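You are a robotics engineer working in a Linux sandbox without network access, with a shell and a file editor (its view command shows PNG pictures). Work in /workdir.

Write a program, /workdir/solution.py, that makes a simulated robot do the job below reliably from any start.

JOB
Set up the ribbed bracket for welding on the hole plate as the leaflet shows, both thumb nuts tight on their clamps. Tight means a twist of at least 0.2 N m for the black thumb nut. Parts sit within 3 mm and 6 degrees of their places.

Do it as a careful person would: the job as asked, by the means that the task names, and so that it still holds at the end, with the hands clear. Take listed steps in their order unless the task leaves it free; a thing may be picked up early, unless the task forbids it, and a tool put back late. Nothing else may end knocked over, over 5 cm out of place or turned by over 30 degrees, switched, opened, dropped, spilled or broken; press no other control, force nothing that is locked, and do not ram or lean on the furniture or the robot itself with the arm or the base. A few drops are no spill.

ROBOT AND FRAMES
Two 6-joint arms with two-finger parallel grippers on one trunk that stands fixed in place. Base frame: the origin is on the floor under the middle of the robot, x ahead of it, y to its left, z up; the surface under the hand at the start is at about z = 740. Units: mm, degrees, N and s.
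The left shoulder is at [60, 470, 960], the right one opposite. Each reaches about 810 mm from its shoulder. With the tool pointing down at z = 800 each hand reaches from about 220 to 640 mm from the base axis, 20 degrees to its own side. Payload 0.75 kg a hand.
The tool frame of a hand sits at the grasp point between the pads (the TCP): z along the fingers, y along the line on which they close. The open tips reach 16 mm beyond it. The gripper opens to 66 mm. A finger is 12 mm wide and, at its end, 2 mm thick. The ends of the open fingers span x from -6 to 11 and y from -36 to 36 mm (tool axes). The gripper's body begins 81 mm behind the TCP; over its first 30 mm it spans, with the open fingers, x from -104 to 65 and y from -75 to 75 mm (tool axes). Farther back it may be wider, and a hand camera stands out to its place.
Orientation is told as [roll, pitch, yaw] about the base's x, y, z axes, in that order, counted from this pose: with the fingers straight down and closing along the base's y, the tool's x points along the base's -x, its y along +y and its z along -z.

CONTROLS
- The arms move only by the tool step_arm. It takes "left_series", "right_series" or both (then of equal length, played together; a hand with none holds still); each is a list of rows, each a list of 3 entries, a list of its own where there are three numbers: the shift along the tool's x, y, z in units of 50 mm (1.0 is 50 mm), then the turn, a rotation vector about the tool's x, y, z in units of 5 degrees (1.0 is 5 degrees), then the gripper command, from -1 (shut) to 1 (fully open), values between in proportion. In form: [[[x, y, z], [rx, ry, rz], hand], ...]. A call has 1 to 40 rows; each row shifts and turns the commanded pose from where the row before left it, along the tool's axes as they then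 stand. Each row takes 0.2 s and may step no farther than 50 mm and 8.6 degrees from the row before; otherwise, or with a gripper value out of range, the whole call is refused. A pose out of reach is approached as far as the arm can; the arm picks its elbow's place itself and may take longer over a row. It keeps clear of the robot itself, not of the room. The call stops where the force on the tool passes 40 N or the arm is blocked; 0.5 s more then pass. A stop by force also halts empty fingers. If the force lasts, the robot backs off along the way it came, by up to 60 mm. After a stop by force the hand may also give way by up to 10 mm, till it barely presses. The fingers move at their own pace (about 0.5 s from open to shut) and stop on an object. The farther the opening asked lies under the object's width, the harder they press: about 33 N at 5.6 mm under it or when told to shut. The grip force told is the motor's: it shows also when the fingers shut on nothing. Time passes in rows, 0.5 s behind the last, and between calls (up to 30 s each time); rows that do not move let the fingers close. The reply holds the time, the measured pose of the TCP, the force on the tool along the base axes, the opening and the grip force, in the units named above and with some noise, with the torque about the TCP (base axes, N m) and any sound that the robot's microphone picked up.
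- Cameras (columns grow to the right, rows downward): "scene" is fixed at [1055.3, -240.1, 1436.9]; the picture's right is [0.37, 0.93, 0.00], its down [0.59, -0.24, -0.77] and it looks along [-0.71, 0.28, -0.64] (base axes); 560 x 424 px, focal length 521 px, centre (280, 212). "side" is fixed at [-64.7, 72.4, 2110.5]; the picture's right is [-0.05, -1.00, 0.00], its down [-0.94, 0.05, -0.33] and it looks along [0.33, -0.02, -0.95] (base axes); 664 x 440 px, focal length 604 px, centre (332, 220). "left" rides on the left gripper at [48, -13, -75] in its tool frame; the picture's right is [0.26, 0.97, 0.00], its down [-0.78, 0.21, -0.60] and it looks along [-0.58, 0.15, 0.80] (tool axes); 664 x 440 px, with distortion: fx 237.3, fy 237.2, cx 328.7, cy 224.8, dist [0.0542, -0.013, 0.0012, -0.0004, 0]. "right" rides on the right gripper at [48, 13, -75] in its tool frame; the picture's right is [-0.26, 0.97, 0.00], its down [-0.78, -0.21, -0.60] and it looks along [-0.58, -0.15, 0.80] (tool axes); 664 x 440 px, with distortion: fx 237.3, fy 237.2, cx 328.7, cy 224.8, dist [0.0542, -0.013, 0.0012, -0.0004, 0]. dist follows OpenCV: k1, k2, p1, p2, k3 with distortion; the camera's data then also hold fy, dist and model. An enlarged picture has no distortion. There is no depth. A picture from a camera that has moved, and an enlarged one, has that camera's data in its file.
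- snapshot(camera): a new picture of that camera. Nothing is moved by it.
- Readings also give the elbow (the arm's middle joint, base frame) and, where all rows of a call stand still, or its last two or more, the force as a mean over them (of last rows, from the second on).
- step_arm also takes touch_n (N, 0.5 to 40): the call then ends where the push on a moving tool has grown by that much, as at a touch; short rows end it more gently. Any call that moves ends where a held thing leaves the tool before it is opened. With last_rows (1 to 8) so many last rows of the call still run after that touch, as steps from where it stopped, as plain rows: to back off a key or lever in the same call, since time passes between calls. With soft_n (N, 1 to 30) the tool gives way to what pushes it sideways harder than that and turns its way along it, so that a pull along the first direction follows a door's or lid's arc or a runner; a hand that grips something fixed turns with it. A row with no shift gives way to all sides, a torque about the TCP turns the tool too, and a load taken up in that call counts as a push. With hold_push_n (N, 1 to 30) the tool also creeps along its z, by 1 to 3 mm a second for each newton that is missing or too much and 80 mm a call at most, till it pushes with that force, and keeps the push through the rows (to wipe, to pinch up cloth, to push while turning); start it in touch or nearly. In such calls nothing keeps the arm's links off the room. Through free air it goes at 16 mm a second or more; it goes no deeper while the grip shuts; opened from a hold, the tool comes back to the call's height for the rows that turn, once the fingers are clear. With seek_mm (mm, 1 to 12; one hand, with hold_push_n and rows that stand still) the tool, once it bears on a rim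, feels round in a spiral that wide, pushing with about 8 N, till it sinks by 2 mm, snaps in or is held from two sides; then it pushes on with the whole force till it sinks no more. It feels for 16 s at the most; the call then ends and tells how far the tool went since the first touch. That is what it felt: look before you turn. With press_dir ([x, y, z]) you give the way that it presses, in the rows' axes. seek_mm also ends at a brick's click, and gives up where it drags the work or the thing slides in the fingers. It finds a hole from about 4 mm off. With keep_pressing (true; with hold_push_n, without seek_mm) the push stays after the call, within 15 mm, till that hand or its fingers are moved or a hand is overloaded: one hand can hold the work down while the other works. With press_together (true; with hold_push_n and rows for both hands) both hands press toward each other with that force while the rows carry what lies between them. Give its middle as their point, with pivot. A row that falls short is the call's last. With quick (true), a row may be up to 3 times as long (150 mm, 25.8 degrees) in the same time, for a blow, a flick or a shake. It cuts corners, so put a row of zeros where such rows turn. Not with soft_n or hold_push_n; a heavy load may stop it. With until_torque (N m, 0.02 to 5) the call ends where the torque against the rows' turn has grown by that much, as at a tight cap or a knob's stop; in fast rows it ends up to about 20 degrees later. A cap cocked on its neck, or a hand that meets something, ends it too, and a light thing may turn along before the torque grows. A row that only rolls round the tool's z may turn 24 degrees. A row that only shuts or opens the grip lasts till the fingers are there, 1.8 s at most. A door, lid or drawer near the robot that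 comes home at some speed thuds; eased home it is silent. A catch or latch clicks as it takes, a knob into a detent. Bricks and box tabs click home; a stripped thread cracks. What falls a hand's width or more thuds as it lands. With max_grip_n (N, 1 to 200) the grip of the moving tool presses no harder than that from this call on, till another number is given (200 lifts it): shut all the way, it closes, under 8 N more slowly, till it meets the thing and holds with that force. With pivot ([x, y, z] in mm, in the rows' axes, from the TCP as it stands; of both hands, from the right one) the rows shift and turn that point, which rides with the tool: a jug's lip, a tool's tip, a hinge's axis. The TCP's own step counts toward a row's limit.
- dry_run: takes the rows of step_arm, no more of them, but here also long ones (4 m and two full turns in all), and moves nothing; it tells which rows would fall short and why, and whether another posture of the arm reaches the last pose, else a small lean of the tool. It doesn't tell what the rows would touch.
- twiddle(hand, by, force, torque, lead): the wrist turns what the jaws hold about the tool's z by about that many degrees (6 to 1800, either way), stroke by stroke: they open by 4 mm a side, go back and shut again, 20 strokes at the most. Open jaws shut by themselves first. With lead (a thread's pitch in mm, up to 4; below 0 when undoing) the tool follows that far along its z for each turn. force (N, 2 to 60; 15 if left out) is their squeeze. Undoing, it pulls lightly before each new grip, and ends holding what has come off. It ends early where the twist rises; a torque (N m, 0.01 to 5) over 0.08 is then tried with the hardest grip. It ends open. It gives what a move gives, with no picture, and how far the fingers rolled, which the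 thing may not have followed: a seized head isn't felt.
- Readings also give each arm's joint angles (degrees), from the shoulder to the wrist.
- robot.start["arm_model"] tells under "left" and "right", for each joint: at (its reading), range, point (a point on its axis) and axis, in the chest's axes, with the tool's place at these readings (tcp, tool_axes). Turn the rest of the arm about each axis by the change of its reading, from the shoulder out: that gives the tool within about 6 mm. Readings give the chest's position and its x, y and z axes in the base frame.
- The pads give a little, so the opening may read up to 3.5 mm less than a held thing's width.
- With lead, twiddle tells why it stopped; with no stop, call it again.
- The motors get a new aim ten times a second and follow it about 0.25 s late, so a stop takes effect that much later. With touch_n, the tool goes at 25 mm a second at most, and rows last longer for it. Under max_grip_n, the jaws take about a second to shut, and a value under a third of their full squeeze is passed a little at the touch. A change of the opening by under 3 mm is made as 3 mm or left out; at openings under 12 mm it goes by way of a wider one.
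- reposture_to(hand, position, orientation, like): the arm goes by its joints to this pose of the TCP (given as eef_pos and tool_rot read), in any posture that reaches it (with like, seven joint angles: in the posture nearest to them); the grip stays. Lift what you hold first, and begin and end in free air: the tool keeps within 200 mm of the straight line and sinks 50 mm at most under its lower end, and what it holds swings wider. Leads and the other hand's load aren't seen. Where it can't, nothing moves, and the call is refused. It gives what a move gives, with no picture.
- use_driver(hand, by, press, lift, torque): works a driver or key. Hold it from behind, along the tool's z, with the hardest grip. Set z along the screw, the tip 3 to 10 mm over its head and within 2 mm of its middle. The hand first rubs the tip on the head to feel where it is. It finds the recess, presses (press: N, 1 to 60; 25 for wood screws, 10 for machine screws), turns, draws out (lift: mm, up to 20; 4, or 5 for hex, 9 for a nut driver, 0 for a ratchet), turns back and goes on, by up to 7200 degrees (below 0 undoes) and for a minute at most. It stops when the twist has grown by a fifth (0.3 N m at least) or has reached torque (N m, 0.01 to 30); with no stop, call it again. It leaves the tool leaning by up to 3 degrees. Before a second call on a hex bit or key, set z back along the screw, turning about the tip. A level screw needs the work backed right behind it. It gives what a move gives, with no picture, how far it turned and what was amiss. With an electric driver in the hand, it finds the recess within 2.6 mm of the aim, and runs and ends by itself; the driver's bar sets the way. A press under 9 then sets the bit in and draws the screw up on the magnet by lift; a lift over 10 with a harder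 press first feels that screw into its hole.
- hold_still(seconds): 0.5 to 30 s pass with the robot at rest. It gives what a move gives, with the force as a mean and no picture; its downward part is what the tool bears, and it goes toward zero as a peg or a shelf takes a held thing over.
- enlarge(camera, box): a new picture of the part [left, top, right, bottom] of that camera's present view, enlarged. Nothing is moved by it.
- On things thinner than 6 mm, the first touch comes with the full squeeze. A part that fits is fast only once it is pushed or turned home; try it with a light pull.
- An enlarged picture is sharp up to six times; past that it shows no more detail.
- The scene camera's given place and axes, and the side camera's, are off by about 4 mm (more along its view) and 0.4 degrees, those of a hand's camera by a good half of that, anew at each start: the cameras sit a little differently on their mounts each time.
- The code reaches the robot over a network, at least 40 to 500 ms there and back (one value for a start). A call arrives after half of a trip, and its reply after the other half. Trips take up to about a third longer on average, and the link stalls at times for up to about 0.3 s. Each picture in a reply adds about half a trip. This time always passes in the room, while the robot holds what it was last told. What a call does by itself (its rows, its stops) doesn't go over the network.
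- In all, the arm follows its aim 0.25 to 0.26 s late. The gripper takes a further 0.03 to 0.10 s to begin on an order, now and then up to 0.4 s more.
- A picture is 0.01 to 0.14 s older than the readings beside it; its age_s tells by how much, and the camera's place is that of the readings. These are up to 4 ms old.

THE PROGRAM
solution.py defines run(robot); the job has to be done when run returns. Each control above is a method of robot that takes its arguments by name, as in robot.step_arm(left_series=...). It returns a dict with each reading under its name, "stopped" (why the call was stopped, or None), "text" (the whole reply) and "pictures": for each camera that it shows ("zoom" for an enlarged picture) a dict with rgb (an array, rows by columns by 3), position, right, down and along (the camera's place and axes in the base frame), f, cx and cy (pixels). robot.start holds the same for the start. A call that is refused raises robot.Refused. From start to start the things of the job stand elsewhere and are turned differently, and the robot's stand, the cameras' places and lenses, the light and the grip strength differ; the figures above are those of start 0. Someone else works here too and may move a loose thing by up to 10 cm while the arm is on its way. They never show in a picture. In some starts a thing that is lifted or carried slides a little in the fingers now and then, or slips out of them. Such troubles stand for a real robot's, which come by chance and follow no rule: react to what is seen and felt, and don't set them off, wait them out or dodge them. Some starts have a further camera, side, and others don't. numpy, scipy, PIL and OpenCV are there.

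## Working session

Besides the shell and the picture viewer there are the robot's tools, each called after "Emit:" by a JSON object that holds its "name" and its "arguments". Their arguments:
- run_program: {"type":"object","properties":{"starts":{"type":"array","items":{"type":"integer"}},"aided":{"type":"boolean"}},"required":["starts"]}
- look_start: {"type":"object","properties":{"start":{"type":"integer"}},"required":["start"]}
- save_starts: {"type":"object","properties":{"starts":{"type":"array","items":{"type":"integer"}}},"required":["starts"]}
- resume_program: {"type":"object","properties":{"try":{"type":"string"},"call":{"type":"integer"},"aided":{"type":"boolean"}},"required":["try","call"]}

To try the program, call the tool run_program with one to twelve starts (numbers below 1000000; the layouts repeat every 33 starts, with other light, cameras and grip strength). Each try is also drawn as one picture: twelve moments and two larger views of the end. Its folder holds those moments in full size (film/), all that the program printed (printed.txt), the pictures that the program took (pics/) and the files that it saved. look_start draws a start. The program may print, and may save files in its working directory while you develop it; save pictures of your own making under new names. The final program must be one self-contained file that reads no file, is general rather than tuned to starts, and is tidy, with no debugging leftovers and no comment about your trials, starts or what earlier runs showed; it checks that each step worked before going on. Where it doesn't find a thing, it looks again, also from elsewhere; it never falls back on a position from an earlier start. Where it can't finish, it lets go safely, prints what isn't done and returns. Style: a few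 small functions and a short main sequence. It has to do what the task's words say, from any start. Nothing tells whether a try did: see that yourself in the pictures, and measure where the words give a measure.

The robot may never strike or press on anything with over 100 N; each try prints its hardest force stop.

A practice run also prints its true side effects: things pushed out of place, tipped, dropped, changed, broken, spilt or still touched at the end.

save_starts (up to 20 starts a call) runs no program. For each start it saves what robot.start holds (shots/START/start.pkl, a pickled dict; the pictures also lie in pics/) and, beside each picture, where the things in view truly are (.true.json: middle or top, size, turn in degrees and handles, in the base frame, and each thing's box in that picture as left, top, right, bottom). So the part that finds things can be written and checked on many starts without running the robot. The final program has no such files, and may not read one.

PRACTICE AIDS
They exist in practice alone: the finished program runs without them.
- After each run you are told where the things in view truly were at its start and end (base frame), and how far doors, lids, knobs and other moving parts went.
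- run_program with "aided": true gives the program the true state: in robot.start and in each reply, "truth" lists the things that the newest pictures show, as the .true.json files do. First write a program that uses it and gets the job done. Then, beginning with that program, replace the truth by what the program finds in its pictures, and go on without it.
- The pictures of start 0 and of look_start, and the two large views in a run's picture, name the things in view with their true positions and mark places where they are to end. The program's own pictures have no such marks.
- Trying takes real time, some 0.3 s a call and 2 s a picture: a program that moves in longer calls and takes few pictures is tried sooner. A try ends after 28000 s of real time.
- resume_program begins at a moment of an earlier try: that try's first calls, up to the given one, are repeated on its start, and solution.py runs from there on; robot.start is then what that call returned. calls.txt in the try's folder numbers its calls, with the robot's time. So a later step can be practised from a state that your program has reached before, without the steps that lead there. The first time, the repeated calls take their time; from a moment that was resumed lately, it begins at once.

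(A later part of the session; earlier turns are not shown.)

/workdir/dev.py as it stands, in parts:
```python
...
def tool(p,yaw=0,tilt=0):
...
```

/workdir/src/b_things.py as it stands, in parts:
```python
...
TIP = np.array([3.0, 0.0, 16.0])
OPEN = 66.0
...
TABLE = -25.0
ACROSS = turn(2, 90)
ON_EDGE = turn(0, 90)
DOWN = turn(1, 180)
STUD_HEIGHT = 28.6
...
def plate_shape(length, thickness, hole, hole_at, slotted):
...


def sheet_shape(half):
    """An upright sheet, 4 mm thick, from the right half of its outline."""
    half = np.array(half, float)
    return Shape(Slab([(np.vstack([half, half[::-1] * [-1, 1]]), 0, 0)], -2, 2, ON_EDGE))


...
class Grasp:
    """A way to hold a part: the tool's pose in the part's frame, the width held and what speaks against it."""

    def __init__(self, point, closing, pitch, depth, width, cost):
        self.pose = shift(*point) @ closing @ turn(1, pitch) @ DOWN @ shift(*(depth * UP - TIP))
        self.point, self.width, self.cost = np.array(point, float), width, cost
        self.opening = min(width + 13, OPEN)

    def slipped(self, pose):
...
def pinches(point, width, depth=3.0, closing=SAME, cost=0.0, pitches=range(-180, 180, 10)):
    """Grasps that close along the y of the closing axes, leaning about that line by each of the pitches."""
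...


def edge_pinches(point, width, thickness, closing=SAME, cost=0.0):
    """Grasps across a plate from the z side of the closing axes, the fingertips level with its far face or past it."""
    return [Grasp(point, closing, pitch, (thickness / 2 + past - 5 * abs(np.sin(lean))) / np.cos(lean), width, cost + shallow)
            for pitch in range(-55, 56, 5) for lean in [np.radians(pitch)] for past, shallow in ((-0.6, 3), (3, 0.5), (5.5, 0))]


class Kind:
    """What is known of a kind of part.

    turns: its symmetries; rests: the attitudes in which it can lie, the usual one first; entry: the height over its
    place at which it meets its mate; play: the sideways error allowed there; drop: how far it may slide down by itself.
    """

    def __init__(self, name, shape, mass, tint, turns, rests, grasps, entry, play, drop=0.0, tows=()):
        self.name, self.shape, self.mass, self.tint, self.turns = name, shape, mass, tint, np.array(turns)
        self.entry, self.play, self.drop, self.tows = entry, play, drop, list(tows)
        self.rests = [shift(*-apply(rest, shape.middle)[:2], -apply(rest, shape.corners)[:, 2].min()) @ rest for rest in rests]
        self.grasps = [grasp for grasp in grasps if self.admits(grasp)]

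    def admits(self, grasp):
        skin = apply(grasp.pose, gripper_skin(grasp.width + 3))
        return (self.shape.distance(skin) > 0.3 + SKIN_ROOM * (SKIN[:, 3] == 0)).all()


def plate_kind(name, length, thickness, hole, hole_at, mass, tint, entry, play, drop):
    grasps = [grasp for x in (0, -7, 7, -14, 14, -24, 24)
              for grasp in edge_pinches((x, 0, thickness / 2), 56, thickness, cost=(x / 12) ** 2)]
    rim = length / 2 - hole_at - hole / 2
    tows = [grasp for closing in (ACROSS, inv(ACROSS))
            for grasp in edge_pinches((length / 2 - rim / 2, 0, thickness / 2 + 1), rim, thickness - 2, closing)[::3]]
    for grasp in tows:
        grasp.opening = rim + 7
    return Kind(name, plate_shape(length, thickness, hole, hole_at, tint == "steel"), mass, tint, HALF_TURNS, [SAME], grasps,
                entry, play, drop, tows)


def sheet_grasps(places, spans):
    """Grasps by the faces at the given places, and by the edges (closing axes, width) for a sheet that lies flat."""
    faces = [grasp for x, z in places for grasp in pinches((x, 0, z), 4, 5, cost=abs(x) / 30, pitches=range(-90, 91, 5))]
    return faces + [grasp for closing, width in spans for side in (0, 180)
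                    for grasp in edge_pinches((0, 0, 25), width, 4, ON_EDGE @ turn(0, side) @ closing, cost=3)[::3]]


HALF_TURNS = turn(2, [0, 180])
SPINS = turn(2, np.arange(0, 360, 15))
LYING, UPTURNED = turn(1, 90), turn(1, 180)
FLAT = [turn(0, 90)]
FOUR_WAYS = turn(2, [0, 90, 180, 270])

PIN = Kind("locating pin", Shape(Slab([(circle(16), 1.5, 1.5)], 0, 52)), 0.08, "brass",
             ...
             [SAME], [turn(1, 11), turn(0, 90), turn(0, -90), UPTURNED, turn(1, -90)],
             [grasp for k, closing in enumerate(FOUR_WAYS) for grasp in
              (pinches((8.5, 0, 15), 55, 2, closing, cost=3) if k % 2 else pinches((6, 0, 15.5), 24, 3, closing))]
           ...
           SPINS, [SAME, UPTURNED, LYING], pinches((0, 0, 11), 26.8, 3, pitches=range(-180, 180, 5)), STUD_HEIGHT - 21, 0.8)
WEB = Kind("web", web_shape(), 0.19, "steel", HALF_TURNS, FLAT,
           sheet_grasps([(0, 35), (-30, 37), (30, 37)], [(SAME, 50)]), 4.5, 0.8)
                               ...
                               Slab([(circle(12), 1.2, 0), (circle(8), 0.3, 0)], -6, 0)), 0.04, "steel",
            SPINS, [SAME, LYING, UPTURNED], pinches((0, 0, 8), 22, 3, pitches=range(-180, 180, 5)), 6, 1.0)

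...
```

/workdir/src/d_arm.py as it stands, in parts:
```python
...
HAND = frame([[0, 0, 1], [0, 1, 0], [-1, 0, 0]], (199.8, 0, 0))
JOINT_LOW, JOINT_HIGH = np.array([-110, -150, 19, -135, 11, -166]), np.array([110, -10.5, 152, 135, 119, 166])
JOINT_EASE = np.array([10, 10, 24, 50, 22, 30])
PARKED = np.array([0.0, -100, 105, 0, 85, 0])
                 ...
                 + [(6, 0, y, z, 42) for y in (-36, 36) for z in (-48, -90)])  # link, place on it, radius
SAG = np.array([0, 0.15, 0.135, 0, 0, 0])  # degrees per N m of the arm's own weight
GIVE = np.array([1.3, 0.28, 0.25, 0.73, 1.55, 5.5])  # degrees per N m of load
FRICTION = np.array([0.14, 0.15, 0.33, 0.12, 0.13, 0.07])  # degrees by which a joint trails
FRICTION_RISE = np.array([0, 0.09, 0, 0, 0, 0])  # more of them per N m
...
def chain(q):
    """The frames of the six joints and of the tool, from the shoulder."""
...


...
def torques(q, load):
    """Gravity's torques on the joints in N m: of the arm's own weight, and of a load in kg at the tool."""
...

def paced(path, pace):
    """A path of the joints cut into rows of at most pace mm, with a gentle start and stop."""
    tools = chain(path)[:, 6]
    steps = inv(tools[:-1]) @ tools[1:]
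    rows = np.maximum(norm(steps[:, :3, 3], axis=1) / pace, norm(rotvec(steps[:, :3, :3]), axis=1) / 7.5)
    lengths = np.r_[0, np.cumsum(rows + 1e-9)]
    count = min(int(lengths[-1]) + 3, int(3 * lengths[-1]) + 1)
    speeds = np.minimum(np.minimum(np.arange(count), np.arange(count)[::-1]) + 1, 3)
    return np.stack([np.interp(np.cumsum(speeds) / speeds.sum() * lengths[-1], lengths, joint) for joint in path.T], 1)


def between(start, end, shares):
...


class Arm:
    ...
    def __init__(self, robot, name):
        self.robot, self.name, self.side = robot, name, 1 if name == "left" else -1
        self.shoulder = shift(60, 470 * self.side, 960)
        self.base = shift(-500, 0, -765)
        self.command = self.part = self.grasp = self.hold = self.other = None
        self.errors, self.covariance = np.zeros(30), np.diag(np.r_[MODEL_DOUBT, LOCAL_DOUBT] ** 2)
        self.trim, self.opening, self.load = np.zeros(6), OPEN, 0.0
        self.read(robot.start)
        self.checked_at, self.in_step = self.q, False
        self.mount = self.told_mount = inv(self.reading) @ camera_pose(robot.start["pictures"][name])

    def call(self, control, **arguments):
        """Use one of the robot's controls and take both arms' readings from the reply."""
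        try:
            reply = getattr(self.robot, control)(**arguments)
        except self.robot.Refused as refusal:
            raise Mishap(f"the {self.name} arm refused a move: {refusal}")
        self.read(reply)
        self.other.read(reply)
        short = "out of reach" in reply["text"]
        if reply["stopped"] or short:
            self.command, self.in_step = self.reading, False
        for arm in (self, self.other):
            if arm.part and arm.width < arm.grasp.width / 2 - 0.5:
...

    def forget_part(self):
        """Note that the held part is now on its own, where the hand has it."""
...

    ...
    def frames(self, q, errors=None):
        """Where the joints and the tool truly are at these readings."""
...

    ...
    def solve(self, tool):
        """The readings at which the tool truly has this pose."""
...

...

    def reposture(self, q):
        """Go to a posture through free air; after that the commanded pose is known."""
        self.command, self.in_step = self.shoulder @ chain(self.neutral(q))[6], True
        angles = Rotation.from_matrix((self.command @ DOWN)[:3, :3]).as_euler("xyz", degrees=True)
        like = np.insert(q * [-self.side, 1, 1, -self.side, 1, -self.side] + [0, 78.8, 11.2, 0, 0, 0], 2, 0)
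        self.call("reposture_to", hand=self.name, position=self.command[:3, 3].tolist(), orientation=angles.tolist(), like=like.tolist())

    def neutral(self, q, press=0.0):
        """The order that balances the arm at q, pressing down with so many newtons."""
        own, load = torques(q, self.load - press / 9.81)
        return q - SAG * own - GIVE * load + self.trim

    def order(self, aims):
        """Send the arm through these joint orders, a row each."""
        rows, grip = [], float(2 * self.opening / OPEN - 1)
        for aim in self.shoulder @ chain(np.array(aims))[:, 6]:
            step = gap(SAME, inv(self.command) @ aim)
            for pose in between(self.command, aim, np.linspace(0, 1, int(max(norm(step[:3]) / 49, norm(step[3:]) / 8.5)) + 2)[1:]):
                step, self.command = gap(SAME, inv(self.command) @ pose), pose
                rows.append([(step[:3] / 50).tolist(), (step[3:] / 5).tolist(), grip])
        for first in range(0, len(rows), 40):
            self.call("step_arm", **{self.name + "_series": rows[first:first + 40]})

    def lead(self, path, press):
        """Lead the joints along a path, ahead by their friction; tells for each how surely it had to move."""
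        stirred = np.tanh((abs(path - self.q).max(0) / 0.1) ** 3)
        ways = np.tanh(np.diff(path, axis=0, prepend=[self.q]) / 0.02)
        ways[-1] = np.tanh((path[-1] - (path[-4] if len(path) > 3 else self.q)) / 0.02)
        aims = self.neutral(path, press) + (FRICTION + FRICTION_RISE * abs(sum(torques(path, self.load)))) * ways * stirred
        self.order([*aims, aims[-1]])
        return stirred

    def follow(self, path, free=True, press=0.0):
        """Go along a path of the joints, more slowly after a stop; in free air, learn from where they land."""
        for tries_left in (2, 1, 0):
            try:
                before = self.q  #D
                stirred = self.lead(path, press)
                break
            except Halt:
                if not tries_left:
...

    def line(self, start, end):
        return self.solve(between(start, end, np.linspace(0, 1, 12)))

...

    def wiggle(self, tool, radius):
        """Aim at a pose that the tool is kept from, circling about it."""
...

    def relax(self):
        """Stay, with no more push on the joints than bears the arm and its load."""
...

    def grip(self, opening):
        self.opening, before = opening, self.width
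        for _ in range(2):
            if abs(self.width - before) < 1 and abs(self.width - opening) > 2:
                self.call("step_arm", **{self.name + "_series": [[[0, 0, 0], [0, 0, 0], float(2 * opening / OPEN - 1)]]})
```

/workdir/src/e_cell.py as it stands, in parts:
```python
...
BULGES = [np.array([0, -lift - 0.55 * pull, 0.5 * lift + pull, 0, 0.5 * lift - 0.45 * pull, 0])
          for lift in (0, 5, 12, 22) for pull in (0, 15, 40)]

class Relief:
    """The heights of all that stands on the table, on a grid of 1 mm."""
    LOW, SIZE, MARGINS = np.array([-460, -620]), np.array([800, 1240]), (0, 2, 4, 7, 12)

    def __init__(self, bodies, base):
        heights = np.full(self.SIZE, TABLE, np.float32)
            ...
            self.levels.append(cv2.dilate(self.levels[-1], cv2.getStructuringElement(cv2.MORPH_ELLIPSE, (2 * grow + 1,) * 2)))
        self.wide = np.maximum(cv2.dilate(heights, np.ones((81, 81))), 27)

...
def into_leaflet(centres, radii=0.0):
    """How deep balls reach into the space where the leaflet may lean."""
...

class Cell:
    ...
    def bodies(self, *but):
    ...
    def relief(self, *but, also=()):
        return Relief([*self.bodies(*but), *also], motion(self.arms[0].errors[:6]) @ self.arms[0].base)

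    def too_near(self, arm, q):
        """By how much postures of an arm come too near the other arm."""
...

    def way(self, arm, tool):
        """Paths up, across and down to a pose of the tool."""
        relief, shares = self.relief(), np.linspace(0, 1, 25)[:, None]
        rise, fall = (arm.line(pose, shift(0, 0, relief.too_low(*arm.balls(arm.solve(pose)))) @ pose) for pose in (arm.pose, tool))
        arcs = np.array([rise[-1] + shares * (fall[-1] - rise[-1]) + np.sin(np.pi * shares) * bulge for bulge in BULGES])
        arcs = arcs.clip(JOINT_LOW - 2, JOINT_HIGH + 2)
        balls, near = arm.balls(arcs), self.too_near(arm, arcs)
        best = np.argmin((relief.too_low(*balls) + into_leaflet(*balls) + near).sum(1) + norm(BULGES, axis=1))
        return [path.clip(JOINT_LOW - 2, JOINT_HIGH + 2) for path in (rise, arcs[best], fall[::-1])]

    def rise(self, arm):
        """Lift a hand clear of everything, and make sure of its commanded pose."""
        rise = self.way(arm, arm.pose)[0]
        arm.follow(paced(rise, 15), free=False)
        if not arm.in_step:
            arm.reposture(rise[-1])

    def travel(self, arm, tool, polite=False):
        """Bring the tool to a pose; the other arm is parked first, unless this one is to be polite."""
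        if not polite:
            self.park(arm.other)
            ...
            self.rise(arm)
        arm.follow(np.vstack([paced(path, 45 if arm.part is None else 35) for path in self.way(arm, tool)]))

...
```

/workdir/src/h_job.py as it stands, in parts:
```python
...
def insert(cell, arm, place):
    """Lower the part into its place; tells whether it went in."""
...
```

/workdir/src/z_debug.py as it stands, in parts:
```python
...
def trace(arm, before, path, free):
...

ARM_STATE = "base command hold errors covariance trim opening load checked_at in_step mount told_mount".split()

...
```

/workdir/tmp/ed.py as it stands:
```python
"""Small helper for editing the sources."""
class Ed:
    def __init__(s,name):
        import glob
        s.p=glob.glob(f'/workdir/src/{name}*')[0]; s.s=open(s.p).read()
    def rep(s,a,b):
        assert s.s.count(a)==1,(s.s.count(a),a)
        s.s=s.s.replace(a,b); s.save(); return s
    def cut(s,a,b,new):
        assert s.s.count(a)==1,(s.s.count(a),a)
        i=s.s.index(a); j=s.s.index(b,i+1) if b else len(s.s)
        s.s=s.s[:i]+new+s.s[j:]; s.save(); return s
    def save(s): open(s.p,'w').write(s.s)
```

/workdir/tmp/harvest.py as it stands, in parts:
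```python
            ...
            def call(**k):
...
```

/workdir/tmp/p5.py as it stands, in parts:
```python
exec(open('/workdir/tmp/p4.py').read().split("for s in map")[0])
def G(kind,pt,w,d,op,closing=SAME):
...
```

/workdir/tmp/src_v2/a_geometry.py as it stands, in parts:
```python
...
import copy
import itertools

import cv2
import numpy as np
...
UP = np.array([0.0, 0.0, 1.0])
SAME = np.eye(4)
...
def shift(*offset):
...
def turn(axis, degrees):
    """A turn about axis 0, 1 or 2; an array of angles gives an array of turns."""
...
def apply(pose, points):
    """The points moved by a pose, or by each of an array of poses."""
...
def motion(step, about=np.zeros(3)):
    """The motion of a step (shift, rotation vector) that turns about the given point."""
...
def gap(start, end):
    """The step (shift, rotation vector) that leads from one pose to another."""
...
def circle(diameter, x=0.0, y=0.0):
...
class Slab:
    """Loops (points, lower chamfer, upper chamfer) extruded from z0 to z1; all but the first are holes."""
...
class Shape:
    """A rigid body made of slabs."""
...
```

```bash
cd /workdir && cp -r src tmp/src_v3 && cat > tmp/e1.py <<'E'
import sys; sys.path.insert(0,'/workdir/tmp')
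from ed import Ed
b=Ed('b')
b.rep("""return Shape(Slab([(np.vstack([half, half[::-1] * [-1, 1]]), 0, 0)], -2, 2, ON_EDGE))""",
      """return Shape(Slab([(np.vstack([half, half[::-1] * [-1, 1]]), 0.15, 0.15)], -1.95, 1.95, ON_EDGE))""")
b.rep("""    def __init__(self, point, closing, pitch, depth, width, cost):
        self.pose = shift(*point) @ closing @ turn(1, pitch) @ DOWN @ shift(*(depth * UP - TIP))
        self.point, self.width, self.cost = np.array(point, float), width, cost
        self.opening = min(width + 13, OPEN)
""","""    def __init__(self, point, closing, pitch, depth, width, cost, slack=13):
        self.pose = shift(*point) @ closing @ turn(1, pitch) @ DOWN @ shift(*(depth * UP - TIP))
        self.point, self.width, self.cost = np.array(point, float), width, cost
        self.opening = min(width + slack, OPEN)
""")
b.rep('''def edge_pinches(''','''def nips(top, width, closing=SAME):
    """Shallow, leaning grasps at a part's top, for where the fingers have no room to get further down."""
    return [Grasp(top + higher * UP, closing, side * pitch, 4.5, width, 3 + higher, 9)
            for higher in (-2.5, 0, 2) for side in (-1, 1) for pitch in range(25, 56, 5)]


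def edge_pinches(''')
b.cut("""    turns: its symmetries;""","""        self.grasps = [""","""    turns: its symmetries; rests: the attitudes in which it can lie, the usual one first; entry: the height over its
    place at which it meets its mate; play: the sideways error allowed there; drop: how far it may slide down by itself;
    holes: the middles of the holes in its upper face.
    \"\"\"

    def __init__(self, name, shape, mass, tint, turns, rests, grasps, entry, play, drop=0.0, holes=()):
        self.name, self.shape, self.mass, self.tint, self.turns = name, shape, mass, tint, np.array(turns)
        self.entry, self.play, self.drop, self.holes = entry, play, drop, np.array(holes, float)
        self.rests = [shift(*-apply(rest, shape.middle)[:2], -apply(rest, shape.corners)[:, 2].min()) @ rest for rest in rests]
        self.height = apply(self.rests[0], shape.corners)[:, 2].max()
""")
b.cut("""    rim = length / 2 - hole_at""","""def sheet_grasps""","""    return Kind(name, plate_shape(length, thickness, hole, hole_at, tint == "steel"), mass, tint, HALF_TURNS, [SAME], grasps,
                entry, play, drop, holes=[(x, 0, thickness) for x in (-hole_at, hole_at)])


""")
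b.cut("""             [grasp for k, closing in enumerate(FOUR_WAYS)""","""WEB = Kind""","""             clamp_grasps(), STUD_HEIGHT - 9, 1.1, holes=[(0, 0, 21)])
NUT = Kind("thumb nut", Shape(Slab([(circle(27.4), 0, 0), (circle(8.4), 0, 0.5)], 5, 16),
                              Slab([(circle(18), 0, 0), (circle(8.4), 0.5, 0)], 0, 5)), 0.04, "black",
           SPINS, [SAME, UPTURNED, LYING], round_grasps(27.4, 11, 16), STUD_HEIGHT - 21, 0.8, holes=[(0, 0, 16)])
""")
b.rep("""            SPINS, [SAME, LYING, UPTURNED], pinches((0, 0, 8), 22, 3, pitches=range(-180, 180, 5)), 6, 1.0)""",
      """            SPINS, [SAME, LYING, UPTURNED], round_grasps(22, 8, 14), 6, 1.0, holes=[(0, 0, 14)])""")
b.rep('''HALF_TURNS = turn''','''def round_grasps(diameter, middle, top):
    return pinches((0, 0, middle), diameter, 3, pitches=range(-180, 180, 5)) + nips(top * UP, diameter)


def clamp_grasps():
    """Grasps across the strap clamp's width, length and thickness."""
    return (pinches((6, 0, 15.5), 24, 3) + pinches((6, 0, 15.5), 24, 3, turn(2, 180)) + nips(np.array([6, 0, 21]), 24)
            + [grasp for closing in (ACROSS, inv(ACROSS)) for z in (15, 17.5) for grasp in pinches((8.5, 0, z), 55, 2, closing, 3)]
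            + [grasp for side in (90, -90) for grasp in pinches((10, 0, 15), 12, 3, turn(0, side), cost=3)])


HALF_TURNS = turn''')
b.rep("FOUR_WAYS = turn(2, [0, 90, 180, 270])\n","")

d=Ed('d')
d.rep("np.array([-110, -150, 19, -135, 11, -166]), np.array([110, -10.5, 152, 135, 119, 166])","np.array([-110, -150, 19, -135, 11, -162]), np.array([110, -10.5, 152, 135, 119, 162])")
d.rep("JOINT_EASE = np.array([10, 10, 24, 50, 22, 30])","JOINT_EASE = np.array([10, 10, 40, 50, 22, 30])")
d.rep("SAG = np.array([0, 0.15, 0.135, 0, 0, 0])","SAG = np.array([0, 0.15, 0.135, 0.9, 0.5, 0])")
d.rep("GIVE = np.array([1.3, 0.28, 0.25, 0.73, 1.55, 5.5])","GIVE = np.array([1.3, 0.28, 0.15, 1.0, 1.0, 5.5])")
d.rep('''def paced(''','''def within_range(q):
    """Postures cut back to the joints' range; an arm that is too straight keeps its aim."""
    missing = (JOINT_LOW[2] - 2 - q[..., 2:3]).clip(0)
    return (q + missing * [0, -0.5, 1, 0, -0.5, 0]).clip(JOINT_LOW - 2, JOINT_HIGH + 2)


def stairs(start, path, straight):
    """A path in pieces such that, where the elbow is straighter than given, it waits while the shoulder rises.

    If it bent at the same time, the friction of the two joints would read as a blow on the tool.
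    """
    steps = np.diff(path, axis=0, prepend=[start])
    hard, pieces = (steps[:, 1] < -0.01) & (steps[:, 2] > 0.01) & (path[:, 2] < straight), []
    for rows in np.split(np.arange(len(path)), np.flatnonzero(np.diff(hard)) + 1):
        piece, before = path[rows], path[rows[0]] - steps[rows[0]]
        if hard[rows[0]]:
            pieces.append(piece + np.outer(piece[:, 2] - before[2], [0, 0, -1, 0, np.cos(np.radians(before[3])), 0]))
            piece = paced(np.array([pieces[-1][-1], piece[-1]]), 20)
        pieces.append(piece)
    return pieces


def paced(''')
d.rep("self.command = self.part = self.grasp = self.hold = self.other = None","self.command = self.part = self.grasp = self.hold = self.first_hold = self.other = None")
d.rep("""            self.command, self.in_step = self.reading, False
""","""            self.command = self.shoulder @ chain(self.q - SAG * torques(self.q, 0)[0])[6]
            self.trim, self.in_step = np.zeros(6), False
""")
d.rep('''    def forget_part(self):''','''    def take_part(self, part, hold):
        self.part, self.hold, self.first_hold = part, hold, hold

    def forget_part(self):''')
d.cut('''    def reposture(self, q):''','''    def line(self''','''    def reposture(self, q):
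        """Go to a posture through free air; after that the commanded pose is known, unless the move was stopped."""
        self.command, self.trim, self.in_step = self.shoulder @ chain(self.neutral(q))[6], np.zeros(6), True
        angles = Rotation.from_matrix((self.command @ DOWN)[:3, :3]).as_euler("xyz", degrees=True)
        like = np.insert(q * [-self.side, 1, 1, -self.side, 1, -self.side] + [0, 78.8, 11.2, 0, 0, 0], 2, 0)
        with suppress(Halt):
            self.call("reposture_to", hand=self.name, position=self.command[:3, 3].tolist(), orientation=angles.tolist(), like=like.tolist())

    def neutral(self, q, press=0.0):
        """The order that balances the arm at q, pressing down with so many newtons."""
        own, load = torques(q, self.load - press / 9.81)
        return q - SAG * own - GIVE * load

    def order(self, aims):
        """Send the arm through these joint orders, a row each."""
        rows, grip = [], float(2 * self.opening / OPEN - 1)
        for aim in self.shoulder @ chain(np.array(aims))[:, 6]:
            aim = motion(self.trim, aim[:3, 3]) @ aim
            step = gap(SAME, inv(self.command) @ aim)
            for pose in between(self.command, aim, np.linspace(0, 1, int(max(norm(step[:3]) / 49, norm(step[3:]) / 8.5)) + 2)[1:]):
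                step, self.command = gap(SAME, inv(self.command) @ pose), pose
                rows.append([(step[:3] / 50).tolist(), (step[3:] / 5).tolist(), grip])
        for first in range(0, len(rows), 40):
            self.call("step_arm", **{self.name + "_series": rows[first:first + 40]})

    def stirred(self, path):
        """For each joint, how surely it has to move to follow a path."""
        return np.tanh((abs(path - self.q).max(0) / 0.1) ** 3)

    def lead(self, path, press=0.0):
        """Lead the joints along a path, ahead of them by their friction."""
        ways = np.tanh(np.diff(path, axis=0, prepend=[self.q]) / 0.02)
        ways[-1] = np.tanh((path[-1] - (path[-4] if len(path) > 3 else self.q)) / 0.02)
        friction = FRICTION + FRICTION_RISE * abs(sum(torques(path, self.load)))
        aims = self.neutral(path, press) + friction * ways * self.stirred(path)
        self.order([*aims, aims[-1]])

    def learn(self, aim, stirred):
        """Trim later orders by a share of what the joints that moved through free air have missed their aim by."""
        miss = (aim - self.q).clip(-2, 2)
        step = (miss - (0.6 if self.in_step else 0.3) * miss.clip(-1, 1)) * stirred
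        self.trim = self.trim + gap(*chain(np.array([self.q, self.q + step]))[:, 6])

    def follow(self, path, free=True):
        """Go along a path of the joints, more gently after a stop; in free air, learn from where they land."""
        before = self.q  #D
        stirred = self.stirred(path)
        for stops in range(4):
            try:
                for piece in stairs(self.q, path, 44 + 15 * stops):
                    self.lead(piece)
                break
            except Halt:
                if stops == 3:
                    raise
                path = paced(np.vstack([self.q, path[norm(path - self.q, axis=1).argmin():]]), 15 - 5 * stops)
        trace(self, before, path, free)  #D
        if free:
            self.learn(path[-1], stirred)

''')
d.cut('''    def wiggle(''','''    def relax(''','')
d.cut('''    def grip(self''',None,'''    def grip(self, opening):
        """Set the opening, and wait till the fingers are there or have met something."""
        self.opening, before = opening, self.width
        for _ in range(3):
            with suppress(Halt):
                if abs(self.width - opening) > 2:
                    self.call("step_arm", **{self.name + "_series": [[[0, 0, 0], [0, 0, 0], float(2 * opening / OPEN - 1)]]})
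                if abs(self.width - before) > 1:
                    return
''')
Ed('a').rep("import itertools\n","import itertools\nfrom contextlib import suppress\n")

e=Ed('e')
e.rep("""          for lift in (0, 5, 12, 22) for pull in (0, 15, 40)]""","""          for lift in (0, 10, 22) for pull in (0, 15, 40)]""")
e.rep('''    """The heights of all that stands on the table, on a grid of 1 mm."""''','''    """The heights of all that stands on the table, on a grid of 1 mm; loose things may reach up to the floor anywhere."""''')
e.rep("def __init__(self, bodies, base):","def __init__(self, bodies, base, floor):")
e.rep("np.ones((81, 81))), 27)","np.ones((81, 81))), floor)")
e.rep("""        return Relief([*self.bodies(*but), *also], motion(self.arms[0].errors[:6]) @ self.arms[0].base)""",
"""        floor = TABLE + max((part.kind.height for part in self.parts if part.place is None), default=0)
        return Relief([*self.bodies(*but), *also], motion(self.arms[0].errors[:6]) @ self.arms[0].base, floor)""")
e.cut('''    def way(self''','''    def travel(''','''    def way(self, arm, tool):
        """Paths up, across and down to a pose of the tool, no higher over things than need be."""
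        relief, shares = self.relief(), np.linspace(0, 1, 41)[:, None]
        arcs = within_range(arm.q + shares * (arm.solve(tool) - arm.q) + np.sin(np.pi * shares) * np.array(BULGES)[:, None])
        balls = arm.balls(arcs)
        too_low = relief.too_low(*balls)
        best = np.argmin((too_low / 200 + into_leaflet(*balls) + self.too_near(arm, arcs)).sum(1) + norm(BULGES, axis=1))
        tools = arm.frames(arcs[best])[:, 6]
        along = np.r_[0, np.cumsum(norm(np.diff(tools[:, :3, 3], axis=0), axis=1))]
        tools[:, 2, 3] += (too_low[best] - 0.6 * abs(along - along[:, None])).max(1)
        return [within_range(path) for path in (arm.line(arm.pose, tools[0]), arm.solve(tools), arm.line(tools[-1], tool))]

    def rise(self, arm):
        """Lift a hand clear of everything, and make sure of its commanded pose."""
        rise = self.way(arm, arm.pose)[0]
        arm.follow(paced(rise, 15), free=False)
        if not arm.in_step:
            arm.reposture(rise[-1])

''')
e.rep("paced(path, 45 if arm.part is None else 35)","paced(path, 45 if arm.part is None else 30)")
Ed('z').rep('"base command hold errors','"base command hold first_hold errors')
E
python3 tmp/e1.py && python3 tmp/fake.py
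```

```text
undefined set()
unused {'LOG'} {'__getattr__', '__init__'}
```

```bash
cd /workdir; ls; ls src tmp runs | head -150; wc -l src/*.py
```

```text
__pycache__
build.py
dev.py
exp
kin.py
lg.sh
mont.py
ov.py
pics
rp.py
runs
shots
solution.py
src
start0
tmp
runs:
010_start0
011_start0
012_start0
012_start1
012_start14
013_start0
013_start14
014_start0
015_start0
016_start0
016_start1
017_start0
018_start0
018_start1
018_start10
018_start12
018_start14
018_start3
018_start5
018_start7
018_start8
018_start9
019_start0
020_start0
020_start5
021_start0
021_start33
021_start66
021_start99
022_start0
022_start33
022_start66
022_start99
023_start10
023_start12
023_start16
023_start17
023_start18
023_start3
023_start4
023_start5
023_start6
023_start7
023_start8
023_start9
024_start12
024_start17
024_start4
024_start5
024_start6
024_start7
024_start8
024_start9

src:
a_geometry.py
b_things.py
c_vision.py
d_arm.py
e_cell.py
f_find.py
g_plan.py
h_job.py
z_debug.py

tmp:
a.png
b.png
b1.py
b2.py
b3.py
b4.py
b5.py
band_288.pkl
band_404.pkl
e1.py
ed.py
f1.py
fake.py
g1.py
g2.py
g3.py
g4.py
g5.py
g6.py
g7.py
g8.py
ga.txt
geo1.pkl
geo2.pkl
geo3.pkl
h1.py
h2.py
h3.py
h4.py
harvest.py
id1.py
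id2.py
id2_1055.pkl
id3.py
id4.py
id5.txt
id6.txt
id_1039.pkl
id_1055.pkl
id_778.pkl
idres.pkl
k1.py
k2.py
k3.py
k4.py
k5.py
k6.py
k7.py
lay.py
m0.png
m18.png
m9.png
mock.py
mont.py
n1.py
o1.txt
o2.txt
p1.py
p2.py
p3.py
p4.py
p5.py
plot.py
ps.txt
ramp.pkl
ramp2.pkl
rect.py
replay.py
s1.py
src_old
src_v2
src_v3
sv.py
t1.py
t2.py
t3.py
t4.py
tr.py
tr2.py
vt.py
w1.py
w2.py
w3.py
  213 src/a_geometry.py
  217 src/b_things.py
  213 src/c_vision.py
  318 src/d_arm.py
  213 src/e_cell.py
   90 src/f_find.py
  122 src/g_plan.py
  391 src/h_job.py
  182 src/z_debug.py
 1959 total
```

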